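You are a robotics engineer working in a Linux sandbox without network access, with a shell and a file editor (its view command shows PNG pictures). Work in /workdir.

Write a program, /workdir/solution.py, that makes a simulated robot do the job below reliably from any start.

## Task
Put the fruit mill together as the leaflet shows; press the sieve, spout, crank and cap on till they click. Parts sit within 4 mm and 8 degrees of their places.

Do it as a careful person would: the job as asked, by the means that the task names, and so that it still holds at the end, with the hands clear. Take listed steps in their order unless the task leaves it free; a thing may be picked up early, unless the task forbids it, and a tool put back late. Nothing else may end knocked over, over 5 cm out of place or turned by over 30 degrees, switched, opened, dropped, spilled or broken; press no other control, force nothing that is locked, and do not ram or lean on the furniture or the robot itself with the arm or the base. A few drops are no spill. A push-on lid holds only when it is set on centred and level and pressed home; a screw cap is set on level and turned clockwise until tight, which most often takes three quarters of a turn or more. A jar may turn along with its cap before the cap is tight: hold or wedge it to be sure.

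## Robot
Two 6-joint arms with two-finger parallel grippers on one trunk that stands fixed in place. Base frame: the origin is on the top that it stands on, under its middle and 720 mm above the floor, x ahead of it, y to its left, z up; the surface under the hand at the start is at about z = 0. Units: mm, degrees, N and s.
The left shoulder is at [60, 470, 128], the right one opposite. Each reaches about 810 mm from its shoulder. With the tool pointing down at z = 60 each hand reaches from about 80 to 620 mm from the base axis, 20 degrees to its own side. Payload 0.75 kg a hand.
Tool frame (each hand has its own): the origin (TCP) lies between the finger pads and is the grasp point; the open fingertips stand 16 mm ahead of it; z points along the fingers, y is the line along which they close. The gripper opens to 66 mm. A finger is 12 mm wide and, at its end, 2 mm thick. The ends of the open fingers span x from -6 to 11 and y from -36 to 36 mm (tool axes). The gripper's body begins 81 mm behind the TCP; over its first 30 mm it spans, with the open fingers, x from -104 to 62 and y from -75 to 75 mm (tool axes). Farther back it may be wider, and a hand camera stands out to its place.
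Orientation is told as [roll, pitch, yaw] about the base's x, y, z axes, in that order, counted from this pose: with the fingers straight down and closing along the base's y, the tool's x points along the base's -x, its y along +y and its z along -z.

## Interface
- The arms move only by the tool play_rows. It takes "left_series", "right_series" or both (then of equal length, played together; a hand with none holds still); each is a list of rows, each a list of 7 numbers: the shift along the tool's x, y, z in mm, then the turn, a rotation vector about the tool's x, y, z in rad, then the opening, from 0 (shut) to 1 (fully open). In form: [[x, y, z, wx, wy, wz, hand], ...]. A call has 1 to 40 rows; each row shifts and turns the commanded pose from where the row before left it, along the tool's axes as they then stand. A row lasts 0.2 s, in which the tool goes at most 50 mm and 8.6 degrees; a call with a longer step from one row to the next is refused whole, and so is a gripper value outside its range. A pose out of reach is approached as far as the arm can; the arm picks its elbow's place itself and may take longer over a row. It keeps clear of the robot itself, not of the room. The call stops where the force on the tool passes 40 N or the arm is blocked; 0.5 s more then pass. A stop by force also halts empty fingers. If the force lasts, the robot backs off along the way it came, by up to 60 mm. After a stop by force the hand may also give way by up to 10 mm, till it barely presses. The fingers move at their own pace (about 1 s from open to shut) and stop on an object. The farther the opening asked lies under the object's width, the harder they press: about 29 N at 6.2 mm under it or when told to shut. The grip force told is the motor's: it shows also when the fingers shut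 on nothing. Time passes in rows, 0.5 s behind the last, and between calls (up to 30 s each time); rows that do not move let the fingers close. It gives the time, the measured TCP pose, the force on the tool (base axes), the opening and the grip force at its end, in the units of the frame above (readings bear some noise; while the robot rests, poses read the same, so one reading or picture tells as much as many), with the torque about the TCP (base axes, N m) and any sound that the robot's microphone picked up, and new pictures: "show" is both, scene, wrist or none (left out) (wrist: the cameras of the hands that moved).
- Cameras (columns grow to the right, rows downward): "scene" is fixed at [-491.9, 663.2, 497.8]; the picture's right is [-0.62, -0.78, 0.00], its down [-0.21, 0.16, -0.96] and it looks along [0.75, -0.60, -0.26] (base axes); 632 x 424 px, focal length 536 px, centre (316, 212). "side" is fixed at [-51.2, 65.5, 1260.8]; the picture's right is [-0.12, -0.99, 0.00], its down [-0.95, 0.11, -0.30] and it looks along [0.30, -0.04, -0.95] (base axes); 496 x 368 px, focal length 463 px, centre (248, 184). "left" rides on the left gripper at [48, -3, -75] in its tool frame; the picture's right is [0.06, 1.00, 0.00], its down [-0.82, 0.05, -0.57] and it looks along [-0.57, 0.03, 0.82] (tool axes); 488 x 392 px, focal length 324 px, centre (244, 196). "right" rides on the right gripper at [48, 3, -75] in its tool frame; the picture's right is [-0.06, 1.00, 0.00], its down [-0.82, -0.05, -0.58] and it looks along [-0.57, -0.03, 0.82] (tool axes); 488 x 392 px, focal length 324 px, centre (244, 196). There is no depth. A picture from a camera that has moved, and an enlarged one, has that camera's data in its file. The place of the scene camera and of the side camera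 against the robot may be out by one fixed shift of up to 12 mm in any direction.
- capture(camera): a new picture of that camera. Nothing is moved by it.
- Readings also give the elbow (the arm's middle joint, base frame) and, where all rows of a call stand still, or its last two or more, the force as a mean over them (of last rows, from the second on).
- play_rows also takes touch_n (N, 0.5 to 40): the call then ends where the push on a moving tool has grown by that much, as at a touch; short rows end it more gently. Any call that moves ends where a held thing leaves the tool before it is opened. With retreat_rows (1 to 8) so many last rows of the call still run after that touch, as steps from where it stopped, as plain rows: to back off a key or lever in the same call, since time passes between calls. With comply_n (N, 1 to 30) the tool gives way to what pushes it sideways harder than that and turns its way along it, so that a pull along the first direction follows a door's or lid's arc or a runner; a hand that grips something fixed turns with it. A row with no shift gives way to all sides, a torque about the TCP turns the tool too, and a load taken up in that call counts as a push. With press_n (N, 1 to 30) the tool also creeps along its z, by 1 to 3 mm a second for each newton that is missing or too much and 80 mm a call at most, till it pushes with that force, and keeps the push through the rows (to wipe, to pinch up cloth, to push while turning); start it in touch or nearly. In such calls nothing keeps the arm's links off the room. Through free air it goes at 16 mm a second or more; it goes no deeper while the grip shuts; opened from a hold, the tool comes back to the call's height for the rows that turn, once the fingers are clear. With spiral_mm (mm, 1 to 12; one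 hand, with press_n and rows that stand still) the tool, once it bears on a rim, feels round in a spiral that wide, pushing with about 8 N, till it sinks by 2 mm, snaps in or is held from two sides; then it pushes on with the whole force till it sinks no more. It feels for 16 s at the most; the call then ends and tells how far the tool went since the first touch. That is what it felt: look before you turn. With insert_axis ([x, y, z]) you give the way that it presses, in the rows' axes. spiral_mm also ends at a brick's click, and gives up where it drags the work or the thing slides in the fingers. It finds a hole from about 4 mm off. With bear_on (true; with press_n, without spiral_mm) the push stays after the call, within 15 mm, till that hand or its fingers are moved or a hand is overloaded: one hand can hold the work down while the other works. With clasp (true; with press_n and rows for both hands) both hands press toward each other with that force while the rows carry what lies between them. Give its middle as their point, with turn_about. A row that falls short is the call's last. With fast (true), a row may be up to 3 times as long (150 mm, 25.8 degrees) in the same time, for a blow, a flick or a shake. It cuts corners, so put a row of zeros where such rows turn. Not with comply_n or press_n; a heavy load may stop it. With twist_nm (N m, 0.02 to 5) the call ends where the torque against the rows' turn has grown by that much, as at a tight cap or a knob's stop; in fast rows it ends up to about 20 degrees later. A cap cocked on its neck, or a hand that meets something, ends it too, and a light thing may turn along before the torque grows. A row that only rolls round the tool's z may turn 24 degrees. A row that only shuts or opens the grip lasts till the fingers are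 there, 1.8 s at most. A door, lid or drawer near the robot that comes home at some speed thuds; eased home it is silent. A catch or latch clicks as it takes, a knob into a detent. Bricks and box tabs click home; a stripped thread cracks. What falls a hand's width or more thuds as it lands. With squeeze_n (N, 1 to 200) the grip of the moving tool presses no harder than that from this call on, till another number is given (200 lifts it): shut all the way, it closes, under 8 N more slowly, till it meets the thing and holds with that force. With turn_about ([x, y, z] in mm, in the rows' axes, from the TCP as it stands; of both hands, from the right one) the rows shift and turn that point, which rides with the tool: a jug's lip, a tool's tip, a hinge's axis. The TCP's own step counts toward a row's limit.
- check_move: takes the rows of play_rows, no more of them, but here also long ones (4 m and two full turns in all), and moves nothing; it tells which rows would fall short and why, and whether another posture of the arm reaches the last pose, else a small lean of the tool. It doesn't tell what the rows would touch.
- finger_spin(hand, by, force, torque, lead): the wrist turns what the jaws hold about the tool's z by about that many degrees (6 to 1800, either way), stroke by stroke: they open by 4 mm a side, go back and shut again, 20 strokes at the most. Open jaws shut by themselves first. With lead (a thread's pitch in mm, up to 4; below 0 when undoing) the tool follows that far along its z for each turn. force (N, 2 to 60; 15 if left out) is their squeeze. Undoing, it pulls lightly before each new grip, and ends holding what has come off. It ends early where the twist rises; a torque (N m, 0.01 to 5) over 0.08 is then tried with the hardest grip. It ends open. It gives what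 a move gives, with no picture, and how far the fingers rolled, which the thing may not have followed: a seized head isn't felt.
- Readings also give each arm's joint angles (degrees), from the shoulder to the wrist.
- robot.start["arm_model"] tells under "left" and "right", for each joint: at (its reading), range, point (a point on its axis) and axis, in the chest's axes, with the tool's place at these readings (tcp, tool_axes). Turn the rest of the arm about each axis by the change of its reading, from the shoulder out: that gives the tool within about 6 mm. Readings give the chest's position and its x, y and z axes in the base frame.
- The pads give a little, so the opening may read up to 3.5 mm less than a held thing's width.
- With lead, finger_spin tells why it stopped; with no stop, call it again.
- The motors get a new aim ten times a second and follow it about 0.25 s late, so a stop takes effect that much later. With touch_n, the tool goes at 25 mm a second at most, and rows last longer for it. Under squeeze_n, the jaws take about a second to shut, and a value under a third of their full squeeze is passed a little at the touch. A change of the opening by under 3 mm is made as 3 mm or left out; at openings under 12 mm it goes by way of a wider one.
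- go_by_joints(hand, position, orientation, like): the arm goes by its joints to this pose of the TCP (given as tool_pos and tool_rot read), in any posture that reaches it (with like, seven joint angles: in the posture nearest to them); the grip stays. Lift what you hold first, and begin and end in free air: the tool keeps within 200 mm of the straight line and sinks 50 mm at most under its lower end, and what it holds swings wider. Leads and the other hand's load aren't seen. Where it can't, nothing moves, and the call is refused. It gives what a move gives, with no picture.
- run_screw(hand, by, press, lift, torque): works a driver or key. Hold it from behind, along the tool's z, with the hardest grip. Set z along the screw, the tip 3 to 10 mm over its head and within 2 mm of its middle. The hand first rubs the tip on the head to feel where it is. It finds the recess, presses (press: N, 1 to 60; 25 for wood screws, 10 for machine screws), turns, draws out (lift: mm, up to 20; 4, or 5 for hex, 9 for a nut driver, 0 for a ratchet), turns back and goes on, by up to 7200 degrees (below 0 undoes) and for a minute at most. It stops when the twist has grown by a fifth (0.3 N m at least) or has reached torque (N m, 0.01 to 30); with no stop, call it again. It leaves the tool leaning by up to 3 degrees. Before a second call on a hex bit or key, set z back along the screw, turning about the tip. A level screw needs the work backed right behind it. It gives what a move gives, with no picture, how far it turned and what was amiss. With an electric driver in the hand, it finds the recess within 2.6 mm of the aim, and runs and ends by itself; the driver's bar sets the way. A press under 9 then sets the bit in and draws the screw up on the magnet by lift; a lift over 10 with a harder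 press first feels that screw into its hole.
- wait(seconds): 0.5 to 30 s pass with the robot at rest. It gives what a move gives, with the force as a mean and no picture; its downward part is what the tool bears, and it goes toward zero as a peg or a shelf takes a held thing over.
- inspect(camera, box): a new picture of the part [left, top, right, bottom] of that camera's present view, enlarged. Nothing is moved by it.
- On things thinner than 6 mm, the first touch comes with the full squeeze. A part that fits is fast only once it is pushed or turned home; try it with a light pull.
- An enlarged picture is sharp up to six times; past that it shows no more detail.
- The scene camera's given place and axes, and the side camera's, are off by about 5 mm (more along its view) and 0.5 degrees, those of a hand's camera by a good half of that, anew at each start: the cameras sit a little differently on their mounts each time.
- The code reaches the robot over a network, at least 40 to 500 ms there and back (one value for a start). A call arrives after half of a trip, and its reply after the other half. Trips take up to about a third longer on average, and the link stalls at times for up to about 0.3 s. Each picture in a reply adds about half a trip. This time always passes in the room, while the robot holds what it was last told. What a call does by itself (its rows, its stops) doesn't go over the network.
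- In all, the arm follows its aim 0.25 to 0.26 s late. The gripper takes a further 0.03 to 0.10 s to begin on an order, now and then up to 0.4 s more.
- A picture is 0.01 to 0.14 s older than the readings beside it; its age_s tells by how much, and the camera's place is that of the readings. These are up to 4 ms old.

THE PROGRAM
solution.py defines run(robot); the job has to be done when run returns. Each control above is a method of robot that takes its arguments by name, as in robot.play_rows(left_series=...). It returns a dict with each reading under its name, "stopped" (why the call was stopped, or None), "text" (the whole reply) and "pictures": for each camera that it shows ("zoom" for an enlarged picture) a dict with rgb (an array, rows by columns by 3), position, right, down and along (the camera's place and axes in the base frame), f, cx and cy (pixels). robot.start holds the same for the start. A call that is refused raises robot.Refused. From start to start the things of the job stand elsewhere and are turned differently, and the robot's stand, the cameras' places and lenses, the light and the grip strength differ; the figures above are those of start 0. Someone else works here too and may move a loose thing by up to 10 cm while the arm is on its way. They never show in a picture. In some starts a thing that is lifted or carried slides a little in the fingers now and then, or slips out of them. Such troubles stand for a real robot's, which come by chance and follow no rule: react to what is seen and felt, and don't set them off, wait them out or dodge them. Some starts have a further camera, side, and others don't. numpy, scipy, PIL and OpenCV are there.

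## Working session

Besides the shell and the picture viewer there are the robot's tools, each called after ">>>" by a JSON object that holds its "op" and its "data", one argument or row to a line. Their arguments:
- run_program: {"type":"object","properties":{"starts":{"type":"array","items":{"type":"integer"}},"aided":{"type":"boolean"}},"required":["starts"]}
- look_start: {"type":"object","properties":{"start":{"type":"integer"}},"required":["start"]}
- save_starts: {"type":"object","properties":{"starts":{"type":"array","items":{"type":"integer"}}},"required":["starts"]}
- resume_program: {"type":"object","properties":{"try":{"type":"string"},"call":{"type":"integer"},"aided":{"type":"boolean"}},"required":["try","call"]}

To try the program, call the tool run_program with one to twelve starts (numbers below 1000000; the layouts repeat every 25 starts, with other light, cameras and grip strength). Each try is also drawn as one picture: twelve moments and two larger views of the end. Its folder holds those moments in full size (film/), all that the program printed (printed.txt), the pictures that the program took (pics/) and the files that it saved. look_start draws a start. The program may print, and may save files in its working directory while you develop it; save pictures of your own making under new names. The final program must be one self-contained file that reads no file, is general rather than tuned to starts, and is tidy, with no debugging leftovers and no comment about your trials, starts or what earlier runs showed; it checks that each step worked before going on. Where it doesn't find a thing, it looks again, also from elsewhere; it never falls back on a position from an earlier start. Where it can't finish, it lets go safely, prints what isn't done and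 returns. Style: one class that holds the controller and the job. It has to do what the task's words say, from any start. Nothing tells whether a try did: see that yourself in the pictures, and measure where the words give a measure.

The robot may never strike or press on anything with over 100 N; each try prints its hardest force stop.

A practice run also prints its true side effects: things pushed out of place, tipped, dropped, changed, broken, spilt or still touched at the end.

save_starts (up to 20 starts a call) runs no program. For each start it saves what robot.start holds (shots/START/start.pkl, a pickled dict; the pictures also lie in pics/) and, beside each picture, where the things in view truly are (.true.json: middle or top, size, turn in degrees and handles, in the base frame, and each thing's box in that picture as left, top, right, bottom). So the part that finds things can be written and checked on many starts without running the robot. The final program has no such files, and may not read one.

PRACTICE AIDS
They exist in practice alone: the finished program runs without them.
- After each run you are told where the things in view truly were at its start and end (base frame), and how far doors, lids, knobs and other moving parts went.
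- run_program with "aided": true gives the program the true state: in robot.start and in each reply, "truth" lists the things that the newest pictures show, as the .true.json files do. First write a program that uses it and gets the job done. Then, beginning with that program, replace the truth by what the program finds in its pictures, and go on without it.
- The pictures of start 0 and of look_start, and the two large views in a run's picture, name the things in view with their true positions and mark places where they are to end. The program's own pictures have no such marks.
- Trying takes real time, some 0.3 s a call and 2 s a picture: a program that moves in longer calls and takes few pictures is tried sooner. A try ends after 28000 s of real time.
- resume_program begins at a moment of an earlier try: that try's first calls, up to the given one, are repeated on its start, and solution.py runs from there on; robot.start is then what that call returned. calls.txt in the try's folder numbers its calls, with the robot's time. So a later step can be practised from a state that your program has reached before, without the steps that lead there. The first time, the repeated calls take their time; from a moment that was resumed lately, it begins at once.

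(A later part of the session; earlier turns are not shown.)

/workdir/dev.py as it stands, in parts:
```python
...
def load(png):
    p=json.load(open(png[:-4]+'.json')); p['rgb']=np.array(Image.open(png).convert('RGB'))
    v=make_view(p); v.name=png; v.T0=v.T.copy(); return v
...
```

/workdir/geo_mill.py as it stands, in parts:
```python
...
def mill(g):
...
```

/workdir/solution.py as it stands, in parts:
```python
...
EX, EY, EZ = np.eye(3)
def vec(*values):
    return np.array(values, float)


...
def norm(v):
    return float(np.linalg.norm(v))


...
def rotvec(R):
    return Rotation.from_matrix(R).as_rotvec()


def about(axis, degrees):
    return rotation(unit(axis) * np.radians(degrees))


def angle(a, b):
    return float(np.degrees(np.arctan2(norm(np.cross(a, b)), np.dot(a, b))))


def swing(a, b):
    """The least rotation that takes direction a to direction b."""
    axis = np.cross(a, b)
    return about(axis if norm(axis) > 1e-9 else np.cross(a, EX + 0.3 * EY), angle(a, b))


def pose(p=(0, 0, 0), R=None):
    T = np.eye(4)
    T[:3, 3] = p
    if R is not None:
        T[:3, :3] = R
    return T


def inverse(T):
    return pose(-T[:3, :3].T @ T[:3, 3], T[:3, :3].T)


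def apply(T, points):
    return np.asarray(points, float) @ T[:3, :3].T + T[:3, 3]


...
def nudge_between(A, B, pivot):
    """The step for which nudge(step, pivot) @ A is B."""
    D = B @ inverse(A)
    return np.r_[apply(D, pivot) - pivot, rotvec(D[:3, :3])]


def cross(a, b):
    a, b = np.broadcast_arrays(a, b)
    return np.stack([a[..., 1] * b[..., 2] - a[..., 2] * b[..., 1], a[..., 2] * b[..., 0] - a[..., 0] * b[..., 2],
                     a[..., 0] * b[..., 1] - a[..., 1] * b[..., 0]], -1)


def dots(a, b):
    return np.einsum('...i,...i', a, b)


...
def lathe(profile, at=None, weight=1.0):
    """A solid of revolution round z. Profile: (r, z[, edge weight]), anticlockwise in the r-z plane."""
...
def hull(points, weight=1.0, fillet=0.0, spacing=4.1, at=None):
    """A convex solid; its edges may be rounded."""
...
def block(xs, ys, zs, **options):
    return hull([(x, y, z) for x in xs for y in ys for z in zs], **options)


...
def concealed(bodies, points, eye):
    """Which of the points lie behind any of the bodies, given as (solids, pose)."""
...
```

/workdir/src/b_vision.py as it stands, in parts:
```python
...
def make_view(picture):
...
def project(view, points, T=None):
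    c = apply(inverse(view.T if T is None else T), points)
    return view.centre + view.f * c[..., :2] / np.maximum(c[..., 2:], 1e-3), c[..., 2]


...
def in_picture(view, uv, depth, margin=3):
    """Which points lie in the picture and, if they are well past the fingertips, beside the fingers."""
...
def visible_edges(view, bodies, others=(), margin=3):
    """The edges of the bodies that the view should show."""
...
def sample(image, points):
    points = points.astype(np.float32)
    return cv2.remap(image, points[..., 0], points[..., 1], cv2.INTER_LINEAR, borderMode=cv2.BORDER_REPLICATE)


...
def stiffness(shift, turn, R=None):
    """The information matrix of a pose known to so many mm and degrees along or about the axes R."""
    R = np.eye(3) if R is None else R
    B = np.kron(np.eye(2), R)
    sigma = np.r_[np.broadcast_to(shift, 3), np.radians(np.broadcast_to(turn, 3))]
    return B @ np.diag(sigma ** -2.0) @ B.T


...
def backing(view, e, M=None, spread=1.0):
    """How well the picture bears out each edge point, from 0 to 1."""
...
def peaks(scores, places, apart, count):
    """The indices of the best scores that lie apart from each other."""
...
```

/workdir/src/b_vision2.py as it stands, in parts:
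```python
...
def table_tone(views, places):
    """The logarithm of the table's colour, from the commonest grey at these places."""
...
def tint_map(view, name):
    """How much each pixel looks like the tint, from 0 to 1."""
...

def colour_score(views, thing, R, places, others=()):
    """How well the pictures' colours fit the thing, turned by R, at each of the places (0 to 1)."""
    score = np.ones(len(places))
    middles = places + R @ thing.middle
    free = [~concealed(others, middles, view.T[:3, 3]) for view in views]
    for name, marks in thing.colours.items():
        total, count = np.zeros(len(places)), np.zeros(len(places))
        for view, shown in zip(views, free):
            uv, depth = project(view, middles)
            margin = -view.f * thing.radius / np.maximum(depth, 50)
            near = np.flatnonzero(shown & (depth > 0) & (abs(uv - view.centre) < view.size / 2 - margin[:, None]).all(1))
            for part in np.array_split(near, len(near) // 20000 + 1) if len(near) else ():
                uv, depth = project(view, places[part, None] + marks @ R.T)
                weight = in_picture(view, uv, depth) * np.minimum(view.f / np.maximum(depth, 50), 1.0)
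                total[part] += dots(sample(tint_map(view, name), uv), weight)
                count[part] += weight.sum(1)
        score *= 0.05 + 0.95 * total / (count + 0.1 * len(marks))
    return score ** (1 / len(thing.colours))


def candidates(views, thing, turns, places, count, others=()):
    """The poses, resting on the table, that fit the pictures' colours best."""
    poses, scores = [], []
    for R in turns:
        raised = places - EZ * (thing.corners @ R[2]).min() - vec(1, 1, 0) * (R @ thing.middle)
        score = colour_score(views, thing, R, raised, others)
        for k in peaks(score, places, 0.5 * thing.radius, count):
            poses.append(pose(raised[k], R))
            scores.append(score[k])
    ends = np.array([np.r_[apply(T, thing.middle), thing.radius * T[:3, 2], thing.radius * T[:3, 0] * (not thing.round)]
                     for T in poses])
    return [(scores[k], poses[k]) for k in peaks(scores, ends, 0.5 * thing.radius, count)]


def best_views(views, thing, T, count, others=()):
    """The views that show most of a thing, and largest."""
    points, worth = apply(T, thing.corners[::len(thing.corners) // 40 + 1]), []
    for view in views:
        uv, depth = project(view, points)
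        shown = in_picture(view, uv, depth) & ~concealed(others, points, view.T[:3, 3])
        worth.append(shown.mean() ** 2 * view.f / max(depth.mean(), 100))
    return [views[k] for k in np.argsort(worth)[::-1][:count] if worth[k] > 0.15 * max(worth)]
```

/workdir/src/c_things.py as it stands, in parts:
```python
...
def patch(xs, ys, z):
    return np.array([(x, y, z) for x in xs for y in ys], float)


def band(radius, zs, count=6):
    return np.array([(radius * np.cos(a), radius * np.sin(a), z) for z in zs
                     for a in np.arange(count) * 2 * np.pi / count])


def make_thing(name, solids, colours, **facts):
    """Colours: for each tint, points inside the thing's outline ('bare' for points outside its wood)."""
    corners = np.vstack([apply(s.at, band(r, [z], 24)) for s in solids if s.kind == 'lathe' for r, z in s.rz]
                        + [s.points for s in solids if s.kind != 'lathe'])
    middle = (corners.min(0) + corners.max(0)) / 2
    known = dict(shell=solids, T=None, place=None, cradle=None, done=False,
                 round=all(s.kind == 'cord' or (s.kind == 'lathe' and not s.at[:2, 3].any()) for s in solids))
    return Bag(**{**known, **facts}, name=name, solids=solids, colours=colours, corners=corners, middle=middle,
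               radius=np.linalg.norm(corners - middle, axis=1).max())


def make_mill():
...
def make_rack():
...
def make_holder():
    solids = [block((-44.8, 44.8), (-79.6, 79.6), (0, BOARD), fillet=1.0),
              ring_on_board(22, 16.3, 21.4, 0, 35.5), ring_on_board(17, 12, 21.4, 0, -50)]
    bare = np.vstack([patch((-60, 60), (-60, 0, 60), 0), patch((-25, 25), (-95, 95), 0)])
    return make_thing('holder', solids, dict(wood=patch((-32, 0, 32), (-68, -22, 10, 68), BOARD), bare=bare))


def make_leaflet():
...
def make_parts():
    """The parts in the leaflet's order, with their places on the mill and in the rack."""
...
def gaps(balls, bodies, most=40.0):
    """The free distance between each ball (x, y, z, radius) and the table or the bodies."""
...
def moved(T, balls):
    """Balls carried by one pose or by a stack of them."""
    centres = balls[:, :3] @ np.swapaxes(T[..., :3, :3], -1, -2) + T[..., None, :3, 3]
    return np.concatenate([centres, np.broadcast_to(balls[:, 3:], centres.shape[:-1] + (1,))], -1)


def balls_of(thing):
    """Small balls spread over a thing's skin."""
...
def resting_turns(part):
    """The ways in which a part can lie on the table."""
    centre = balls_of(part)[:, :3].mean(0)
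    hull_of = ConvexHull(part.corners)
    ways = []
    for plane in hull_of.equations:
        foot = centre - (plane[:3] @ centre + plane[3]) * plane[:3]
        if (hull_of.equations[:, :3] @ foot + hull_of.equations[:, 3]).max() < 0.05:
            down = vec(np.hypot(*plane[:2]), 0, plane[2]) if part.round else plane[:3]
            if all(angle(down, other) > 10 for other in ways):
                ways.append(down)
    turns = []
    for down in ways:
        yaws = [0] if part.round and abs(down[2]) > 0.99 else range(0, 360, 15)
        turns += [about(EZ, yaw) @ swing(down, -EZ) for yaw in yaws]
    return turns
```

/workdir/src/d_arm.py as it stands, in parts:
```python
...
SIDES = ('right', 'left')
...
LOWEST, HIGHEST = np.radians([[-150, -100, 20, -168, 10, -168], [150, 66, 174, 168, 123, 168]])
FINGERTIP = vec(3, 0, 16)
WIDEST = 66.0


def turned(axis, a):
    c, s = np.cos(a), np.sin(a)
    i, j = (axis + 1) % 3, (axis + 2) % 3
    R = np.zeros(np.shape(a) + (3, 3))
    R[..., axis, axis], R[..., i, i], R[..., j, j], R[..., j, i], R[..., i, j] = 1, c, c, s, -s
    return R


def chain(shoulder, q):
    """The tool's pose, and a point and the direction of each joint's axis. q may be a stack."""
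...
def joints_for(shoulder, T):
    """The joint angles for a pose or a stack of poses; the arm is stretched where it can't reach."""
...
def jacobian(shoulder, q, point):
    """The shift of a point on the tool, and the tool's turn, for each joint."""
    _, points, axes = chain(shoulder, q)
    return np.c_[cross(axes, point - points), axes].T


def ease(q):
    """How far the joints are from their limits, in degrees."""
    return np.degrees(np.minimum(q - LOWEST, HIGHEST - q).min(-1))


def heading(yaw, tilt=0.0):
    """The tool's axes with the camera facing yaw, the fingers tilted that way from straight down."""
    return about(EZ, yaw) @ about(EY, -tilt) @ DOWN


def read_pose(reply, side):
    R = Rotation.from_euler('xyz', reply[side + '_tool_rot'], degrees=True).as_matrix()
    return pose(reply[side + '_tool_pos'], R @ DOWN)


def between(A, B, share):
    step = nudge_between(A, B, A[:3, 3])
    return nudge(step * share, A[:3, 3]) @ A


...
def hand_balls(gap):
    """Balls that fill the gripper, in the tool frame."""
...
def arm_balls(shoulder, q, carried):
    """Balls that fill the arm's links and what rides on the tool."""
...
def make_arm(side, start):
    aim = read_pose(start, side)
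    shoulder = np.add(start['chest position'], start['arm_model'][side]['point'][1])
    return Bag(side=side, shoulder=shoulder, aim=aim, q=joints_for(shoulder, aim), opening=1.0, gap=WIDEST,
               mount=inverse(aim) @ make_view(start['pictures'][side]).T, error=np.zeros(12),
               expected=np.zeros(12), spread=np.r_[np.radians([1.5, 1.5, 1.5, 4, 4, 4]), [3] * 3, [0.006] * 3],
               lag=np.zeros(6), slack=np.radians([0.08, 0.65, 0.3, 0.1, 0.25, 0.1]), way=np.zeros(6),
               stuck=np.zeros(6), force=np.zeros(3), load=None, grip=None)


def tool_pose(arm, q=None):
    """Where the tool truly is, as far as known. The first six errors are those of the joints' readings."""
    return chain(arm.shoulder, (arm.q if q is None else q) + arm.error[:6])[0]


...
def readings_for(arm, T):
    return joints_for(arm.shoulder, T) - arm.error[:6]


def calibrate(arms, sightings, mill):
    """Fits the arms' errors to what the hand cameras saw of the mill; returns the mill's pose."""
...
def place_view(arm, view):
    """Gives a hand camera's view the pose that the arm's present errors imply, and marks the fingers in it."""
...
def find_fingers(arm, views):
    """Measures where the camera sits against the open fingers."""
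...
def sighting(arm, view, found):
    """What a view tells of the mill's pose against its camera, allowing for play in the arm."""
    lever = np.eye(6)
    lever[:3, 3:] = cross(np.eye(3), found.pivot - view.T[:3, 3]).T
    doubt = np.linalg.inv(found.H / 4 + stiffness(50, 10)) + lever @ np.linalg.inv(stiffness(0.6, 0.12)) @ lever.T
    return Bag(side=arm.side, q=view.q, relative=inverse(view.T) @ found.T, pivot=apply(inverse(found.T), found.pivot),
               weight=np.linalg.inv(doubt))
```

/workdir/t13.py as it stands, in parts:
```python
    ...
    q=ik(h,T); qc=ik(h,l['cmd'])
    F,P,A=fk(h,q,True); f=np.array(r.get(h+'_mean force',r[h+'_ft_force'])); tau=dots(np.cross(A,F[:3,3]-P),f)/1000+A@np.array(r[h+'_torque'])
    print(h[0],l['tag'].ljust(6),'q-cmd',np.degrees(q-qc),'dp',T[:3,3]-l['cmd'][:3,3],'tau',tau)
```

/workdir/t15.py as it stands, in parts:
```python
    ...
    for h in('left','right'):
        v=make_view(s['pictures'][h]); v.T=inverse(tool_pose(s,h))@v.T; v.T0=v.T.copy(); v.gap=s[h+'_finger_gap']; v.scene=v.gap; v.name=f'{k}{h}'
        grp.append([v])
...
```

```bash
cd /workdir && python3 - <<'E'
import re
s=open('src/b_vision2.py').read()
a=s.index('def candidates'); b=s.index('def best_views')
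s=s[:a]+'''def candidates(views, thing, turns, places, count, others=()):
    """The poses, resting on the table, that fit the pictures' colours best."""
    offsets = [-EZ * (thing.corners @ R[2]).min() - vec(1, 1, 0) * (R @ thing.middle) for R in turns]
    if len(turns) > 1 and len(places) > 500:
        name, marks = next(iter(thing.colours.items()))
        spread = np.vstack([marks @ R.T + offset for R, offset in zip(turns, offsets)])
        blur = Bag(colours={name: spread[::len(spread) // 30 + 1]}, middle=spread.mean(0), radius=thing.radius, halo=thing.halo)
        places = places[np.argsort(-colour_score(views, blur, np.eye(3), places, others))[:500]]
    poses, scores = [], []
    for R, offset in zip(turns, offsets):
        score = colour_score(views, thing, R, places + offset, others)
        for k in peaks(score, places, 0.5 * thing.radius, count):
            poses.append(pose(places[k] + offset, R))
            scores.append(score[k])
    ends = np.array([np.r_[apply(T, thing.middle), thing.radius * T[:3, 2], thing.radius * T[:3, 0] * (not thing.round)]
                     for T in poses])
    return [poses[k] for k in peaks(scores, ends, 0.5 * thing.radius, count)]


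def floor_grid(xs, ys, pace):
    return patch(np.arange(*xs, pace), np.arange(*ys, pace), 0)


'''+s[b:]
a=s.index('def colour_score'); b=s.index('def candidates')
s=s[:a]+'''def colour_score(views, thing, R, places, others=()):
    """How well the pictures' colours fit the thing, turned by R, at each of the places (0 to 1)."""
    middles = places + R @ thing.middle
    shown = []
    for view in views:
        uv, depth = project(view, middles)
        margin = view.f * thing.radius / np.maximum(depth, 50)
        near = np.flatnonzero((depth > 0) & (abs(uv - view.centre) < view.size / 2 + margin[:, None]).all(1))
        shown.append(near[~concealed(others, middles[near], view.T[:3, 3])])

    def likeness(name, marks):
        total, count = np.zeros(len(places)), np.zeros(len(places))
        for view, near in zip(views, shown):
            if len(near):
                uv, depth = project(view, places[near, None] + marks)
                weight = in_picture(view, uv, depth) * np.minimum(view.f / np.maximum(depth, 50), 1.0) ** 2
                total[near] += dots(sample(tint_map(view, name), uv), weight)
                count[near] += weight.sum(1)
        return total / (count + 0.07 * len(marks))

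    scores = [0.05 + 0.95 * likeness(name, marks @ R.T) for name, marks in thing.colours.items()]
    score = np.prod(scores, 0) ** (1 / len(scores))
    if thing.halo:
        score *= 1 - 0.9 * likeness(next(iter(thing.colours)), R @ thing.middle + band(thing.radius + 20, [0], 12))
    return score


'''+s[b:]
open('src/b_vision2.py','w').write(s)
s=open('src/c_things.py').read()
s=s.replace("known = dict(shell=solids, T=None, place=None, cradle=None, done=False,","known = dict(shell=solids, T=None, place=None, cradle=None, done=False, halo=len(colours) == 1,")
open('src/c_things.py','w').write(s)
s=open('src/d_arm.py').read()
s=s.replace("""               lag=np.zeros(6), slack=np.radians([0.08, 0.65, 0.3, 0.1, 0.25, 0.1]), way=np.zeros(6),
               stuck=np.zeros(6), force=np.zeros(3), load=None, grip=None)""","""               lag=np.zeros(6), slack=SLACK.copy(), force=np.zeros(3), load=None, grip=None, sure=True)""")
s=s.replace("WIDEST = 66.0\n","WIDEST = 66.0\nSLACK = np.radians([0.1, 0.8, 0.35, 0.12, 0.3, 0.15])\n")
open('src/d_arm.py','w').write(s)
E
cat > src/e_plans.py <<'E'


# ---------------------------------------------------------------- how each part is held and put on
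def make_grasps(sense, radius, z, width, tilts, depths, cost=0.0, best=None):
    """Grasps of a round part, closing along its y. Tilt 0 is square to its axis, 90 along the way that it goes on.

    Depth: how far the fingertips reach past the point of contact."""
    grasps = []
    for tilt in tilts:
        along = -EX * np.cos(np.radians(tilt)) + sense * EZ * np.sin(np.radians(tilt))
        for flip in (1, -1):
            R = np.c_[np.cross(flip * EY, along), flip * EY, along]
            blind = tilt < 60 and R[2, 0] * sense > 0
            for depth in depths:
                contact = vec(3.2, 0, 16 - depth)
                grasps.append(Bag(T=pose(vec(0, radius, z) - R @ contact, R), contact=contact, width=width, pinch=radius > 0,
                                  cost=cost + abs(tilt - (tilts[0] if best is None else best)) / 8 + 8 * blind
                                  + (depths[0] - depth) / 2))
    return grasps


def make_methods():
    """For each part: the sense along its z in which it goes on, how far, onto what, and how it can be held."""
    def method(sense, stroke, base, grasps, clicks=False, squeeze=200):
        return Bag(sense=sense, stroke=stroke, base=base, clicks=clicks, squeeze=squeeze,
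                   grasps=[g for facts in grasps for g in make_grasps(sense, *facts)])

    slants = (30, 40, 20, 50, 10)
    return dict(
        bowl=method(-1, 4, 'mill', [(40.1, 39.5, 3.2, (90, 70, 110, 50, 130), [9])]),
        cup=method(-1, 4, 'mill', [(0, 40, 49.8, (90, 70, 50, 30), [8]), (23.6, 42, 3.2, (90, 70, 110), [9], 3)]),
        auger=method(-1, 124.3, 'mill', [(0, 86, 29, slants, [8])]),
        seal=method(-1, 17.1, 'mill', [(0, 3, 55.6, slants, [4])], squeeze=3),
        sieve=method(-1, 10.8, 'mill', [(0, 25, 39.8, slants, [8, 5])], clicks=True),
        spout=method(-1, 12.4, 'sieve', [(0, 12, 31.2, slants, [6, 4])], clicks=True),
        collar=method(1, 44.1, 'auger', [(0, 6, 23.4, slants, [5, 2.5])]),
        crank=method(1, 31.9, 'auger', [], clicks=True),
        cap=method(1, 17.8, 'auger', [(0, 8, 21.2, slants, [5, 2.5])], clicks=True),
        hopper=method(-1, 20.4, 'mill', [(45.4, 67, 3.6, (90, 70, 110, 50, 130), [7.5])]),
        pusher=method(-1, 63, 'hopper', [(0, 88, 24.6, (90, 70, 50, 30), [6])]))


def make_fixtures(arms, rack):
    """Room taken up by the robot's mast and bases, and by the other kit that stands left of the rack."""
    solids = [block((-250, 50), (-70, 35), (0, 900))]
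    for arm in arms.values():
        solids.append(lathe([(0, 0), (112, 0), (112, 45), (62, 75), (62, 165), (0, 165)], pose(arm.shoulder * (1, 1, 0))))
    edge = 200 if rack.T is None else apply(rack.T, rack.corners)[:, 1].max() + 35
    solids += [block((170, 760), (edge, 900), (0, 125)), block((190, 760), (edge + 190, 900), (0, 215)),
               hull([(x, y, z) for x, z in ((520, 0), (660, 270), (760, 0)) for y in (edge + 20, 900)])]
    return [([solid], np.eye(4)) for solid in solids]


def shifted(T, shift):
    T = np.array(T)
    T[..., :3, 3] += shift
    return T


def backed(T, distance):
    return shifted(T, -distance * T[..., :3, 2])


def rolled(T, degrees):
    """The pose turned about its own z by each of the angles."""
    turns = np.tile(np.eye(4), (len(degrees), 1, 1))
    turns[:, :3, :3] = turned(2, np.radians(degrees))
    return T @ turns


def joint_path(arm, a, b, pace=1.0):
    """Evenly spaced postures after a, up to b, close enough together for one row each."""
    T = chain(arm.shoulder, a + (b - a) * np.linspace(0, 1, 9)[:, None])[0]
    shift = np.linalg.norm(np.diff(T[:, :3, 3], axis=0), axis=1).max()
    turn = np.degrees(np.linalg.norm(rotvec(np.swapaxes(T[:-1, :3, :3], 1, 2) @ T[1:, :3, :3]), axis=1)).max()
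    count = int(max(8 * shift / 30, 8 * turn / 6, np.degrees(abs(b - a).max()) / 6) / pace) + 1
    return a + (b - a) * (np.arange(count)[:, None] + 1) / count


def riding(arm, gap=None):
    """Balls that fill the hand and its load."""
    balls = hand_balls(arm.gap if gap is None else gap)
    return balls if arm.load is None else np.vstack([balls, moved(arm.grip, arm.load.balls)])


def clearance(arm, q, balls, bodies, most=40.0):
    """The least free distance round the arm in each of the postures."""
    return gaps(arm_balls(arm.shoulder, q + arm.error[:6], balls), bodies, most).min(-1)


def find_route(arm, goal, bodies, random):
    """Postures that lead to the goal with room to spare, or None."""
    balls = riding(arm)
    ends = np.array([arm.q, goal])
    room = clearance(arm, ends, balls, bodies)
    tips = tool_pose(arm, ends)

    def trial(stops):
        stops = [arm.q] + stops + [goal]
        path = np.vstack([joint_path(arm, a, b) for a, b in zip(stops, stops[1:])])
        gone = np.linalg.norm(tool_pose(arm, path)[:, None, :3, 3] - tips[:, :3, 3], axis=2)
        need = np.minimum((room - 3 + 0.25 * gone).min(1), 30)
        return (clearance(arm, path, balls, bodies) - need).min(), path

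    def raised(T, height):
        q = readings_for(arm, shifted(T, EZ * max(height - T[2, 3], 30)))
        return q.clip(LOWEST, HIGHEST)

    def tucked(q):
        return np.r_[q[0], np.radians([-18, 92]), 0.3 * q[3], np.radians(92), q[5]]

    best = trial([])
    high = [[raised(T, height) for T in tips] for height in (0, 220, 300)]
    ways = [stops for a, b in high for stops in ([a], [b], [a, b])]
    ways += [[a, tucked(arm.q), tucked(goal), b] for a, b in high]
    for k in range(60):
        if best[0] >= 0:
            break
        if k >= len(ways):
            a, b = high[k % 3]
            via = tucked(arm.q + (goal - arm.q) * random.uniform(-0.2, 1.2, 6)) + random.normal(0, 0.25, 6)
            ways.append([a, via.clip(LOWEST, HIGHEST), b])
        best = max(best, trial(ways[k]), key=lambda t: t[0])
    return best[1] if best[0] > -8 else None


def strain(q):
    """A cost for postures near the joints' limits or with the wrist nearly straight."""
    return (np.maximum(12 - ease(q), 0) + np.maximum(30 - np.degrees(q[..., 4]), 0) / 2
            + np.maximum(50 - np.degrees(q[..., 2]), 0) / 3) / 2


def judge(arm, stations, bodies, wanted):
    """The cost of each case, for stations given as (stack of tool poses, balls, least free distance)."""
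    postures = [readings_for(arm, T) for T, _, _ in stations]
    cost = np.where(np.min([ease(q) for q in postures], 0) > 1, np.max([strain(q) for q in postures], 0), np.inf)
    cramped = np.zeros(len(cost))
    for q, (_, balls, least) in zip(postures, stations):
        alive = np.flatnonzero(np.isfinite(cost))
        if len(alive):
            spare = clearance(arm, q[alive], balls, bodies, least + wanted) - least
            cost[alive[spare < 0]] = np.inf
            cramped[alive] = np.maximum(cramped[alive], 1 - spare / wanted)
    return cost + 8 * cramped ** 2
E
cat > src/f_job.py <<'E'


class Trouble(Exception):
    """A step that did not go as it should."""


# Lookouts: bearing and distance from the shoulder, height, the fingers' tilt and the camera's turn.
HOME = (0, 240, 330, 0, 0)
LOOKOUTS = dict(
    right=[HOME, (0, 360, 330, 0, 0), (5, 330, 320, 0, 120), (50, 380, 320, 0, 130), (65, 390, 330, 0, 0),
           (35, 360, 330, 0, 0), (40, 380, 320, 0, -130), (85, 330, 320, 0, -120), (85, 240, 330, 0, 0),
           (90, 170, 270, -18, 0), (45, 170, 270, -18, 0), (55, 240, 330, 0, 0), (25, 240, 330, 0, 0), (0, 170, 270, -18, 0)],
    left=[HOME, (-45, 400, 330, 5, 0), (-65, 470, 330, 10, 0), (-75, 400, 330, 20, 0)])


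class Assembler:
    """Puts the fruit mill together."""

    def __init__(self, robot):
        self.robot = robot
        self.arms = {side: make_arm(side, robot.start) for side in SIDES}
        self.mill, self.rack = make_mill(), make_rack()
        self.parts = make_parts()
        self.things = {t.name: t for t in [self.mill, make_leaflet(), self.rack, make_holder()] + self.parts}
        for part, method in zip(self.parts, make_methods().values()):
            vars(part).update(vars(method), balls=balls_of(part))
        self.fixtures = make_fixtures(self.arms, self.rack)
        self.sightings, self.tones, self.sounds = [], {}, []
        self.random = np.random.default_rng(0)

    def bodies(self, *left_out):
        """The known things as obstacles."""
        return [(t.shell, t.T) for t in self.things.values() if t.T is not None and t.name not in left_out] + self.fixtures

    def screens(self, *left_out):
        """The known things as what may hide another."""
        return [(t.shell, t.T) for t in self.things.values() if t.T is not None and t.name not in left_out]

    # ------------------------------------------------------------ moving
    def note(self, reply):
        for arm in self.arms.values():
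            arm.q = joints_for(arm.shoulder, read_pose(reply, arm.side))
            arm.gap, arm.force = reply[arm.side + '_finger_gap'], np.array(reply[arm.side + '_ft_force'], float)
        self.reply = reply
        return reply

    def play(self, arm, commands, **options):
        """Sends joint commands as rows; tells whether they all ran."""
        poses = chain(arm.shoulder, np.array(commands))[0]
        for first in range(0, len(poses), 40):
            rows = []
            for T in poses[first:first + 40]:
                step = inverse(arm.aim) @ T
                count = int(max(norm(step[:3, 3]) / 45, norm(rotvec(step[:3, :3])) / 0.14)) + 1
                for target in [between(arm.aim, T, (k + 1) / count) for k in range(count)]:
                    step = inverse(arm.aim) @ target
                    rows.append([float(x) for x in np.r_[step[:3, 3], rotvec(step[:3, :3]), arm.opening]])
                    arm.aim = target
            for k in range(0, len(rows), 40):
                reply = self.note(self.robot.play_rows(**{arm.side + '_series': rows[k:k + 40]}, show='none', **options))
                if reply['stopped'] or 'out of reach' in reply['text']:
                    arm.aim, arm.sure = read_pose(reply, arm.side), False
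                    return False
        return True

    def follow(self, arm, path):
        """Leads the readings along the postures, commanding each joint ahead by its friction."""
        path = np.array(path)
        steps = np.diff(np.vstack([arm.q, path]), axis=0)
        way = np.clip(steps / np.radians(0.02), -1, 1)
        commands = list(path + arm.lag + way * arm.slack)
        if not self.play(arm, commands + commands[-1:]):
            raise Trouble(f'the {arm.side} arm was stopped: {self.reply["stopped"]}')
        return way[-1]

    def steer(self, arm, goal, tolerance=0.5, tries=8):
        """Brings the readings onto the goal in small steps, and leaves the joints unloaded there."""
        for _ in range(tries):
            levers = np.linalg.norm(jacobian(arm.shoulder, arm.q, self.focus(arm))[:3], axis=0).clip(80)
            miss = goal - arm.q
            way = np.sign(miss) * (abs(miss) * levers > 0.6 * tolerance)
            if norm(self.offset(arm, goal)) < tolerance and abs(miss).max() < 0.01 or not way.any():
                break
            before = arm.q
            if not self.play(arm, [goal + arm.lag + way * arm.slack] * 2):
                raise Trouble(f'the {arm.side} arm was stopped: {self.reply["stopped"]}')
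            idle = (arm.q - before) * way < 0.25 * abs(miss)
            change = abs(way) * (goal - arm.q) + way * idle * 0.15 * SLACK
            arm.slack = (arm.slack + way * change / 2).clip(0.3 * SLACK, 1.5 * SLACK)
            arm.lag = (arm.lag + change / 2).clip(-0.04, 0.04)
        self.play(arm, [arm.q + arm.lag])
        return norm(self.offset(arm, goal))

    def focus(self, arm):
        """The point of the tool or its load that matters most."""
        T = chain(arm.shoulder, arm.q)[0]
        return apply(T, FINGERTIP) if arm.load is None else apply(T @ arm.grip, arm.load.lead)

    def offset(self, arm, goal):
        return jacobian(arm.shoulder, arm.q, self.focus(arm))[:3] @ (goal - arm.q)

    def arrive(self, arm, path):
        """Follows a path through free air and learns from its end how far the joints sag."""
        way = self.follow(arm, path)
        arm.lag = (arm.lag + abs(way) * (path[-1] - arm.q)).clip(-0.04, 0.04)

    def travel(self, arm, goal):
        """Goes to a posture round whatever is in the way."""
        for other in self.arms.values():
            if other is not arm and abs(other.q - self.lookout(other, HOME)).max() > 0.2:
                self.travel_alone(other, self.lookout(other, HOME))
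        self.travel_alone(arm, goal)

    def travel_alone(self, arm, goal):
        path = find_route(arm, goal, self.bodies(), self.random)
        if path is None:
            raise Trouble(f'no free way for the {arm.side} arm')
        before = path[-2] if len(path) > 1 else arm.q
        self.arrive(arm, list(path[:-1]) + [before + share * (goal - before) for share in (0.6, 0.9, 1)])

    def line(self, arm, T, pace=8.0, tolerance=None):
        """Goes straight to a pose."""
        start = tool_pose(arm)
        count = int(max(norm(T[:3, 3] - start[:3, 3]) / pace, norm(rotvec(T[:3, :3] @ start[:3, :3].T)) / 0.05)) + 1
        path = readings_for(arm, np.array([between(start, T, (k + 1) / count) for k in range(count)]))
        if ease(path).min() < -1:
            raise Trouble(f'a pose is beyond the {arm.side} arm')
        self.follow(arm, path)
        return self.steer(arm, path[-1], tolerance) if tolerance else None

    def set_grip(self, arm, gap, **options):
        arm.opening = float(np.clip(gap / WIDEST, 0, 1))
        self.play(arm, [joints_for(arm.shoulder, arm.aim)] * 6, **options)

    # ------------------------------------------------------------ looking
    def lookout(self, arm, place):
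        bearing, distance, height, tilt, turn = place
        p = arm.shoulder * (1, 1, 0) + about(EZ, bearing) @ vec(distance, 0, height)
        return joints_for(arm.shoulder, pose(p, heading(bearing + turn, tilt)))

    def look(self, arm):
        view = make_view(self.robot.capture(camera=arm.side)['pictures'][arm.side])
        view.side, view.gap, view.tone = arm.side, arm.gap, self.tones.get(arm.side)
        arm.q = view.q = joints_for(arm.shoulder, view.T @ inverse(arm.mount))
        place_view(arm, view)
        return view

    def look_round(self, arm, places):
        views = []
        for place in places:
            self.travel(arm, self.lookout(arm, place))
            views.append(self.look(arm))
        return views

    def sight_mill(self, view, reach):
        """Refines the arm's errors by one more view of the mill; gives the mill's pose as this view has it."""
        arm = self.arms[view.side]
        place_view(arm, view)
        found = match([view], self.mill, self.mill.T, stiffness(30, 5), self.screens('mill'), reach,
                      (-6, -3, 0, 3, 6), (0.96, 1, 1.04))
        if found.score > 0.22 and found.points > 200:
            self.sightings.append(sighting(arm, view, found))
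            self.mill.T = calibrate(self.arms, self.sightings, self.mill.T)
            return True
        return False

    def find_mill(self, views):
        arm, turns = self.arms[views[0].side], [about(EZ, yaw) for yaw in range(0, 360, 10)]
        fits = [(match([view], self.mill, T, stiffness(40, 8), (), 36, (-8, -4, 0, 4, 8), (0.95, 1, 1.05)), view)
                for T in candidates(views, self.mill, turns, floor_grid((130, 560), (-560, 100), 10), 8)
                for view in best_views(views, self.mill, T, 2)]
        found, view = max(fits, key=lambda fit: fit[0].score * min(fit[0].points, 400))
        if found.score > 0.22:
            self.sightings.append(sighting(arm, view, found))
            level = pose(found.T[:3, 3] * (1, 1, 0), swing(found.T[:3, 2], EZ) @ found.T[:3, :3])
            self.mill.T = calibrate(self.arms, self.sightings, level)

    def calibrate_arm(self, arm, views):
        find_fingers(arm, views[:5])
        for view in views:
            place_view(arm, view)
        self.tones[arm.side] = table_tone(views, floor_grid((50, 500), (-600, 400), 15))
        for view in views:
            view.tone = self.tones[arm.side]
        if self.mill.T is None:
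            self.find_mill(views)
        if self.mill.T is None:
            raise Trouble('the mill was not found')
        for reach in (40, 12):
            for view in best_views(views, self.mill, self.mill.T, 8):
                self.sightings = [s for s in self.sightings if s.q is not view.q or len(self.sightings) == 1]
                self.sight_mill(view, reach)
        for view in views:
            place_view(arm, view)

    def search(self, views, thing, ways, places, count):
        """The best fit of a thing that rests in one of the ways (lists of turns) at one of the places, or None."""
        others, best = self.screens(thing.name), None
        for turns in ways:
            for T in candidates(views, thing, turns, places, count, others):
                near = best_views(views, thing, T, 3, others)
                found = match(near, thing, T, stiffness((15, 15, 4), (2, 2, 10)), others, 14, (0,) if thing.round else (-5, 0, 5))
                found.colour = colour_score(near, thing, found.T[:3, :3], found.T[None, :3, 3])[0]
                if found.score > 0.15 and (best is None or found.score * found.colour > best.score * best.colour):
                    best = found
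                if best and best.score > 0.45 and best.colour > 0.55:
                    return best
        return best if best and best.colour > 0.3 else None

    def find(self, views, thing, places):
        yaws = [about(EZ, yaw) for yaw in range(0, 360, 8)]
        found = self.search(views, thing, [yaws] if thing.place is None else resting_turns(thing), places, 3)
        thing.T = found and found.T
        return found

    def survey(self):
        """Learns the arms' errors and where everything stands."""
        right, left = self.arms['right'], self.arms['left']
        for arm in (left, right):
            self.arrive(arm, joint_path(arm, arm.q, self.lookout(arm, HOME)))
        views = self.look_round(right, LOOKOUTS['right'])
        self.calibrate_arm(right, views)
        table = floor_grid((-40, 720), (-640, 260), 8)
        for name in ('leaflet', 'rack', 'holder', 'bowl', 'cup', 'hopper', 'pusher'):
            self.find(views, self.things[name], table[table[:, 1] < (260 if name == 'rack' else 0)])
        if self.rack.T is None:
            raise Trouble('the rack was not found')
        for part in self.parts:
            if part.cradle is not None:
                part.T = self.rack.T @ part.cradle
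        self.fixtures = make_fixtures(self.arms, self.rack)
        self.calibrate_arm(left, self.look_round(left, LOOKOUTS['left']))
E
python3 - <<'E'
s=open('/workdir/src/c_things.py').read()
a=s.index('    turns = []\n    for down in ways:')
s=s[:a]+'''    return [[about(EZ, yaw) @ swing(down, -EZ) for yaw in ([0] if part.round and abs(down[2]) > 0.99 else range(0, 360, 15))]
            for down in sorted(ways, key=lambda down: down[2])]
'''
s=s.replace('"""The ways in which a part can lie on the table."""','"""For each way in which a part can lie on the table, upright first, its turns."""')
open('/workdir/src/c_things.py','w').write(s)
E
cat > build.py <<'E'
import sys,glob
src=''.join(open(f).read() for f in sorted(glob.glob('/workdir/src/[a-y]_*.py')))
if len(sys.argv)>1: src+=open('/workdir/devtail.py').read()+open(sys.argv[1]).read()
else: src+=open('/workdir/src/z_run.py').read()
compile(src,'solution.py','exec')
open('/workdir/solution.py','w').write(src)
E
cat > devtail.py <<'E'

import pickle,traceback,os
np.set_printoptions(precision=2,suppress=True,linewidth=200)
LOG=open('log.txt','w')
def log(*a): print(f'[{Spy.n}]',*a,file=LOG,flush=True)
class Spy:
    n=0; rec=[]; truth={}
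    def __init__(s,r): s._r=r; s.start=r.start; s.Refused=r.Refused; s.see(r.start)
    def see(s,r):
        for t in r.get('truth') or []: Spy.truth[t['name']]=t
    def __getattr__(s,k):
        def f(**kw):
            r=getattr(s._r,k)(**kw); Spy.n+=1; s.see(r)
            Spy.rec.append((Spy.n,k,{a:b for a,b in kw.items() if 'series' not in a},{a:b for a,b in r.items() if a not in('pictures','truth')}))
            extra=[l for l in r['text'].split('\n') if not l.startswith(('time:','left_','right_','chest'))]
            if k!='capture' and (r['stopped'] or extra): log('REPLY',r['stopped'],' | '.join(extra)[:400])
            return r
        return f
def checkpoint(job,tag):
    pickle.dump((Spy.n,{k:v for k,v in vars(job).items() if k!='robot'}),open(f'ck_{tag}.pkl','wb')); log('checkpoint',tag); print('ck',tag,Spy.n)
def restore(job,path):
    Spy.n,d=pickle.load(open(path,'rb'))
    fresh={p.name:vars(p) for p in job.parts}
    vars(job).update(d)
    for p in job.parts: vars(p).update({k:v for k,v in fresh[p.name].items() if k not in('T','done','held','seat') or k not in vars(p)})
def draw(view,edges,tag,scale=2):
    im=np.ascontiguousarray(cv2.resize(view.rgb,None,fx=scale,fy=scale,interpolation=cv2.INTER_CUBIC))
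    for e in edges:
        if len(e.P):
            for (u,v),s in zip((project(view,e.P)[0]+0.5)*scale-0.5,backing(view,e)):
                cv2.circle(im,(int(round(u*8)),int(round(v*8))),8,(0,255,0) if s>0.25 else (255,0,255),-1,cv2.LINE_AA,3)
    cv2.imwrite(f'o_{Spy.n:04d}_{tag}.jpg',im[...,::-1])
_match=match
def match(views,thing,T,prior,others=(),*a,**k):
    f=_match(views,thing,T,prior,others,*a,**k)
    if DRAW and hasattr(thing,'name'):
        d=nudge_between(T,f.T,f.pivot)
        log('  match',thing.name,round(f.score,2),f.points,d[:3].round(1),np.degrees(d[3:]).round(1))
        draw(views[0],[visible_edges(views[0],[(thing.solids,f.T)],others)],thing.name)
    return f
DRAW=False
def run(robot):
    spy=Spy(robot); job=Assembler(spy); t0=time.time()
    try: main(job)
    except Exception: tb=traceback.format_exc(); log(tb); print(tb[-400:])
    pickle.dump(Spy.rec,open('rec.pkl','wb')); print('calls',Spy.n,'real',round(time.time()-t0))
E
cat > x1.py <<'E'
NAMES={'bowl':'pulp bowl','cup':'peel cup','hopper':'hopper','pusher':'pusher','rack':'drying rack','holder':'hopper holder','leaflet':'leaflet'}
def main(job):
    f0=job.find
    def find(views,thing,places):
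        t=time.time(); f=f0(views,thing,places); log(thing.name,f and (round(f.score,2),round(float(f.colour),2),apply(f.T,thing.middle),round(angle(f.T[:3,2],EZ))),round(time.time()-t,1)); return f
    job.find=find
    job.survey(); checkpoint(job,'survey')
    log('mill',job.mill.T[:3,3],len(job.sightings),[(np.degrees(a.error[:6]),a.error[6:9]) for a in job.arms.values()])
    log([(np.degrees(a.lag)) for a in job.arms.values()])
E
python3 build.py x1.py && python3 - <<'E'
import pickle,sys,os
os.chdir('/tmp'); sys.path.insert(0,'/workdir')
import solution as S
class R: start=pickle.load(open('/workdir/shots/4/start.pkl','rb'))
j=S.Assembler(R)
for a in j.arms.values():
    a.q=j.lookout(a,S.HOME)
    for p in S.LOOKOUTS[a.side]:
        g=j.lookout(a,p); r=S.find_route(a,g,j.bodies(),j.random); print(a.side,p,r is not None and len(r),round(S.ease(g))); a.q=g
print([[len(w) for w in S.resting_turns(p)] for p in j.parts])
E
```

```text
right (0, 240, 330, 0, 0) 1 14
right (0, 360, 330, 0, 0) 5 12
right (5, 330, 320, 0, 120) 21 16
right (50, 380, 320, 0, 130) 10 13
right (65, 390, 330, 0, 0) 22 10
right (35, 360, 330, 0, 0) 7 12
right (40, 380, 320, 0, -130) 22 13
right (85, 330, 320, 0, -120) 26 16
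right (85, 240, 330, 0, 0) 27 14
right (90, 170, 270, -18, 0) 4 9
right (45, 170, 270, -18, 0) 8 9
right (55, 240, 330, 0, 0) 4 14
right (25, 240, 330, 0, 0) 6 14
right (0, 170, 270, -18, 0) 6 9
left (0, 240, 330, 0, 0) 1 14
left (-45, 400, 330, 5, 0) 12 16
left (-65, 470, 330, 10, 0) 6 14
left (-75, 400, 330, 20, 0) 7 36
[[1, 24, 1], [1, 24, 1], [1, 24, 1], [1, 24, 1], [1, 24, 1], [1, 24, 24, 1], [1, 24, 1], [24, 24, 24, 24, 24], [1, 24, 24, 1], [1, 24, 1], [1, 24, 1]]
```

>>> {"op": "run_program", "data": {
  "starts": [4]
}}

```text
start 4: the program ran to its end; ended at 35 s after 17 calls; force stops 0; side effects: none; picture: runs/012_start4/film.png
truly, at the start (base frame, mm): pulp bowl middle [256.0, -447.0, 24.0], turned 40.0 degrees; peel cup middle [472.0, -374.0, 26.0], turned -40.0 degrees; auger middle [228.0, 12.0, 40.0], turned -100.0 degrees; mill seal middle [404.0, 73.0, 40.0], turned -17.0 degrees; brass collar middle [385.0, 19.0, 40.0], turned -129.0 degrees; hopper middle [206.0, -304.0, 37.0], turned -111.0 degrees; pusher middle [490.0, -277.0, 49.0], turned 127.0 degrees; cone sieve middle [312.0, 56.0, 40.0], turned 84.0 degrees; peel spout middle [304.0, -45.0, 40.0], turned 84.0 degrees; crank middle [431.0, -59.0, 41.0], turned -4.0 degrees; crank cap middle [465.0, 23.0, 40.0], turned 89.0 degrees; leaflet middle [634.0, 502.0, 133.0], turned -90.0 degrees; press handle middle [415.0, 312.0, 17.0], turned -90.0 degrees; hopper holder middle [425.0, -505.0, 11.0], turned -90.0 degrees; drain disc middle [330.0, 322.0, 13.0], turned -90.0 degrees; washer middle [245.0, 332.0, 19.0], turned -90.0 degrees
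truly, at the end (base frame, mm): pulp bowl middle [256.0, -447.0, 24.0], turned 40.0 degrees; peel cup middle [472.0, -374.0, 26.0], turned -40.0 degrees; auger middle [228.0, 12.0, 40.0], turned -100.0 degrees; mill seal middle [404.0, 73.0, 40.0], turned -17.0 degrees; brass collar middle [385.0, 19.0, 40.0], turned -129.0 degrees; hopper middle [206.0, -304.0, 37.0], turned -111.0 degrees; pusher middle [490.0, -277.0, 49.0], turned 127.0 degrees; cone sieve middle [312.0, 56.0, 40.0], turned 84.0 degrees; peel spout middle [304.0, -45.0, 40.0], turned 84.0 degrees; crank middle [431.0, -59.0, 41.0], turned -4.0 degrees; crank cap middle [465.0, 23.0, 40.0], turned 89.0 degrees; washer middle [245.0, 332.0, 19.0], turned -90.0 degrees; drain disc middle [330.0, 322.0, 13.0], turned -90.0 degrees; spindle middle [335.0, 207.0, 65.0], turned -90.0 degrees; press handle middle [415.0, 312.0, 17.0], turned -90.0 degrees; press basket middle [295.0, 687.0, 38.0], turned -90.0 degrees
e * (goal - before) for share in (0.6, 0.9, 1)])
    ~~~~~~~~~~~^^^^^^^^^^^^^^^^^^^^^^^^^^^^^^^^^^^^^^^^^^^^^^^^^^^^^^^^^^^^^^^^^^^^^^^^^^^^^^^^^^^^^^
  File "solution.py", line 1206, in arrive
    way = self.follow(arm, path)
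  File "solution.py", line 1175, in follow
    raise Trouble(f'the {arm.side} arm was stopped: {self.reply["stopped"]}')
<run_path>.Trouble: the right arm was stopped: None

calls 17 real 10
```

```bash
cd /workdir && grep REPLY runs/012_start4/log.txt | cut -c1-500; python3 - <<'E'
import pickle
R=pickle.load(open('runs/012_start4/rec.pkl','rb'))
for n,k,kw,r in R[-4:]:
    if k!='capture': print(n,r['right_tool_pos'],r['right_joint angles'])
E
```

```text
[1] REPLY None left joints allow a turn about the tool's z of: [170.0, -170.0]
[2] REPLY None right joints allow a turn about the tool's z of: [170.0, -170.0]
[3] REPLY None right joints allow a turn about the tool's z of: [170.0, -170.0]
[5] REPLY None right joints allow a turn about the tool's z of: [170.0, -170.0]
[7] REPLY None right joints allow a turn about the tool's z of: [290.0, -50.0]
[9] REPLY None right joints allow a turn about the tool's z of: [300.0, -40.0]
[11] REPLY None right joints allow a turn about the tool's z of: [170.0, -170.0]
[13] REPLY None right joints allow a turn about the tool's z of: [170.0, -170.0]
[15] REPLY None right joints allow a turn about the tool's z of: [40.0, -300.0]
[17] REPLY None right hand out of reach, approached as far as the arm can: row 18 (row 18: the arm would meet the robot's body; short by 24.0 mm and 5.0 degrees) | right joints allow a turn about the tool's z of: [50.0, -290.0]
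15 [350.0, -227.2, 323.3] [40.0, 7.3, 0.0, 62.2, 0.0, 110.5, 130.0]
17 [131.9, -179.5, 317.9] [76.6, -17.9, 0.0, 92.4, -0.7, 92.3, 122.4]
```

```bash
cd /workdir && sed -i "s/extra=\[l for l in r\['text'\].split('\\\\n') if not l.startswith(('time:','left_','right_','chest'))\]/extra=[l for l in r['text'].split('\\\\n') if not l.startswith(('time:','left_','right_','chest')) and 'joints allow' not in l]/; s/if k!='capture' and (r/if k not in('capture','check_move') and (r/" devtail.py && grep -n "extra" devtail.py && cat > x2.py <<'E'
import re
def main(job):
    for a in job.arms.values(): job.arrive(a,joint_path(a,a.q,job.lookout(a,HOME)))
    out=[]
    def probe(a,p0,p1,R,tag):
        q0=joints_for(a.shoulder,pose(p0,R)); qa=joints_for(a.shoulder,a.aim)
        poses=[chain(a.shoulder,qa+(q0-qa)*s)[0] for s in (0.25,0.5,0.75,1)]+[pose(p0+(p1-p0)*k/36,R) for k in range(1,37)]
        rows=[];T0=a.aim
        for T in poses:
            D=inverse(T0)@T; rows.append([float(x) for x in np.r_[D[:3,3],rotvec(D[:3,:3]),1]]); T0=T
        r=job.robot.check_move(**{a.side+'_series':rows}); m=re.search(r'rows? (\d+)',r['text'])
        k=int(m.group(1)) if m else None
        log(tag,None if k is None else (k,poses[k-1][:3,3].round(),np.degrees(joints_for(a.shoulder,poses[k-1])).round()),r['text'][:260].replace('\n',' ') if len(out)<3 else re.findall(r'\(row.{0,50}',r['text'])[:1])
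        out.append((a.side,tag,k,poses,r['text']))
    a=job.arms['right']
    for z in (45,320):
        for yaw,t in ((90,0),(90,30),(0,0),(-35,0),(180,0)):
            if z>100 and t: continue
            for p0,p1 in (((260,-10),(20,-10)),((230,-230),(10,-30)),((40,-290),(10,-30))):
                probe(a,vec(*p0,z),vec(*p1,z),heading(yaw,t),(z,yaw,t,p0))
    for z in (30,120):
        for yaw,t in ((20,0),(110,0),(190,0),(110,30),(20,-20)):
            u=about(EZ,20)@EX; b=a.shoulder*(1,1,0)+EZ*z
            probe(a,b+280*u,b+60*u,heading(yaw,t),('base',z,yaw,t))
    pickle.dump(out,open('probe.pkl','wb'))
E
python3 build.py x2.py
```

```text
15:            extra=[l for l in r['text'].split('\n') if not l.startswith(('time:','left_','right_','chest')) and 'joints allow' not in l]
16:            if k not in('capture','check_move') and (r['stopped'] or extra): log('REPLY',r['stopped'],' | '.join(extra)[:400])
```

>>> {"op": "run_program", "data": {
  "starts": [4]
}}

```text
start 4: the program ran to its end; ended at 7 s after 39 calls; force stops 0; side effects: none; picture: runs/013_start4/film.png
truly, at the start (base frame, mm): pulp bowl middle [256.0, -447.0, 24.0], turned 40.0 degrees; peel cup middle [472.0, -374.0, 26.0], turned -40.0 degrees; auger middle [228.0, 12.0, 40.0], turned -100.0 degrees; mill seal middle [404.0, 73.0, 40.0], turned -17.0 degrees; brass collar middle [385.0, 19.0, 40.0], turned -129.0 degrees; hopper middle [206.0, -304.0, 37.0], turned -111.0 degrees; pusher middle [490.0, -277.0, 49.0], turned 127.0 degrees; cone sieve middle [312.0, 56.0, 40.0], turned 84.0 degrees; peel spout middle [304.0, -45.0, 40.0], turned 84.0 degrees; crank middle [431.0, -59.0, 41.0], turned -4.0 degrees; crank cap middle [465.0, 23.0, 40.0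], turned 89.0 degrees; leaflet middle [634.0, 502.0, 133.0], turned -90.0 degrees; press handle middle [415.0, 312.0, 17.0], turned -90.0 degrees; hopper holder middle [425.0, -505.0, 11.0], turned -90.0 degrees; drain disc middle [330.0, 322.0, 13.0], turned -90.0 degrees; washer middle [245.0, 332.0, 19.0], turned -90.0 degrees
truly, at the end (base frame, mm): pulp bowl middle [256.0, -447.0, 24.0], turned 40.0 degrees; peel cup middle [472.0, -374.0, 26.0], turned -40.0 degrees; auger middle [228.0, 12.0, 40.0], turned -100.0 degrees; mill seal middle [404.0, 73.0, 40.0], turned -17.0 degrees; brass collar middle [385.0, 19.0, 40.0], turned -129.0 degrees; hopper middle [206.0, -304.0, 37.0], turned -111.0 degrees; pusher middle [490.0, -277.0, 49.0], turned 127.0 degrees; cone sieve middle [312.0, 56.0, 40.0], turned 84.0 degrees; peel spout middle [304.0, -45.0, 40.0], turned 84.0 degrees; crank middle [431.0, -59.0, 41.0], turned -4.0 degrees; crank cap middle [465.0, 23.0, 40.0], turned 89.0 degrees; washer middle [245.0, 332.0, 19.0], turned -90.0 degrees; hopper holder middle [425.0, -505.0, 11.0], turned -90.0 degrees; drain disc middle [330.0, 322.0, 13.0], turned -90.0 degrees; spindle middle [335.0, 207.0, 65.0], turned -90.0 degrees; press handle middle [415.0, 312.0, 17.0], turned -90.0 degrees
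calls 39 real 10
```

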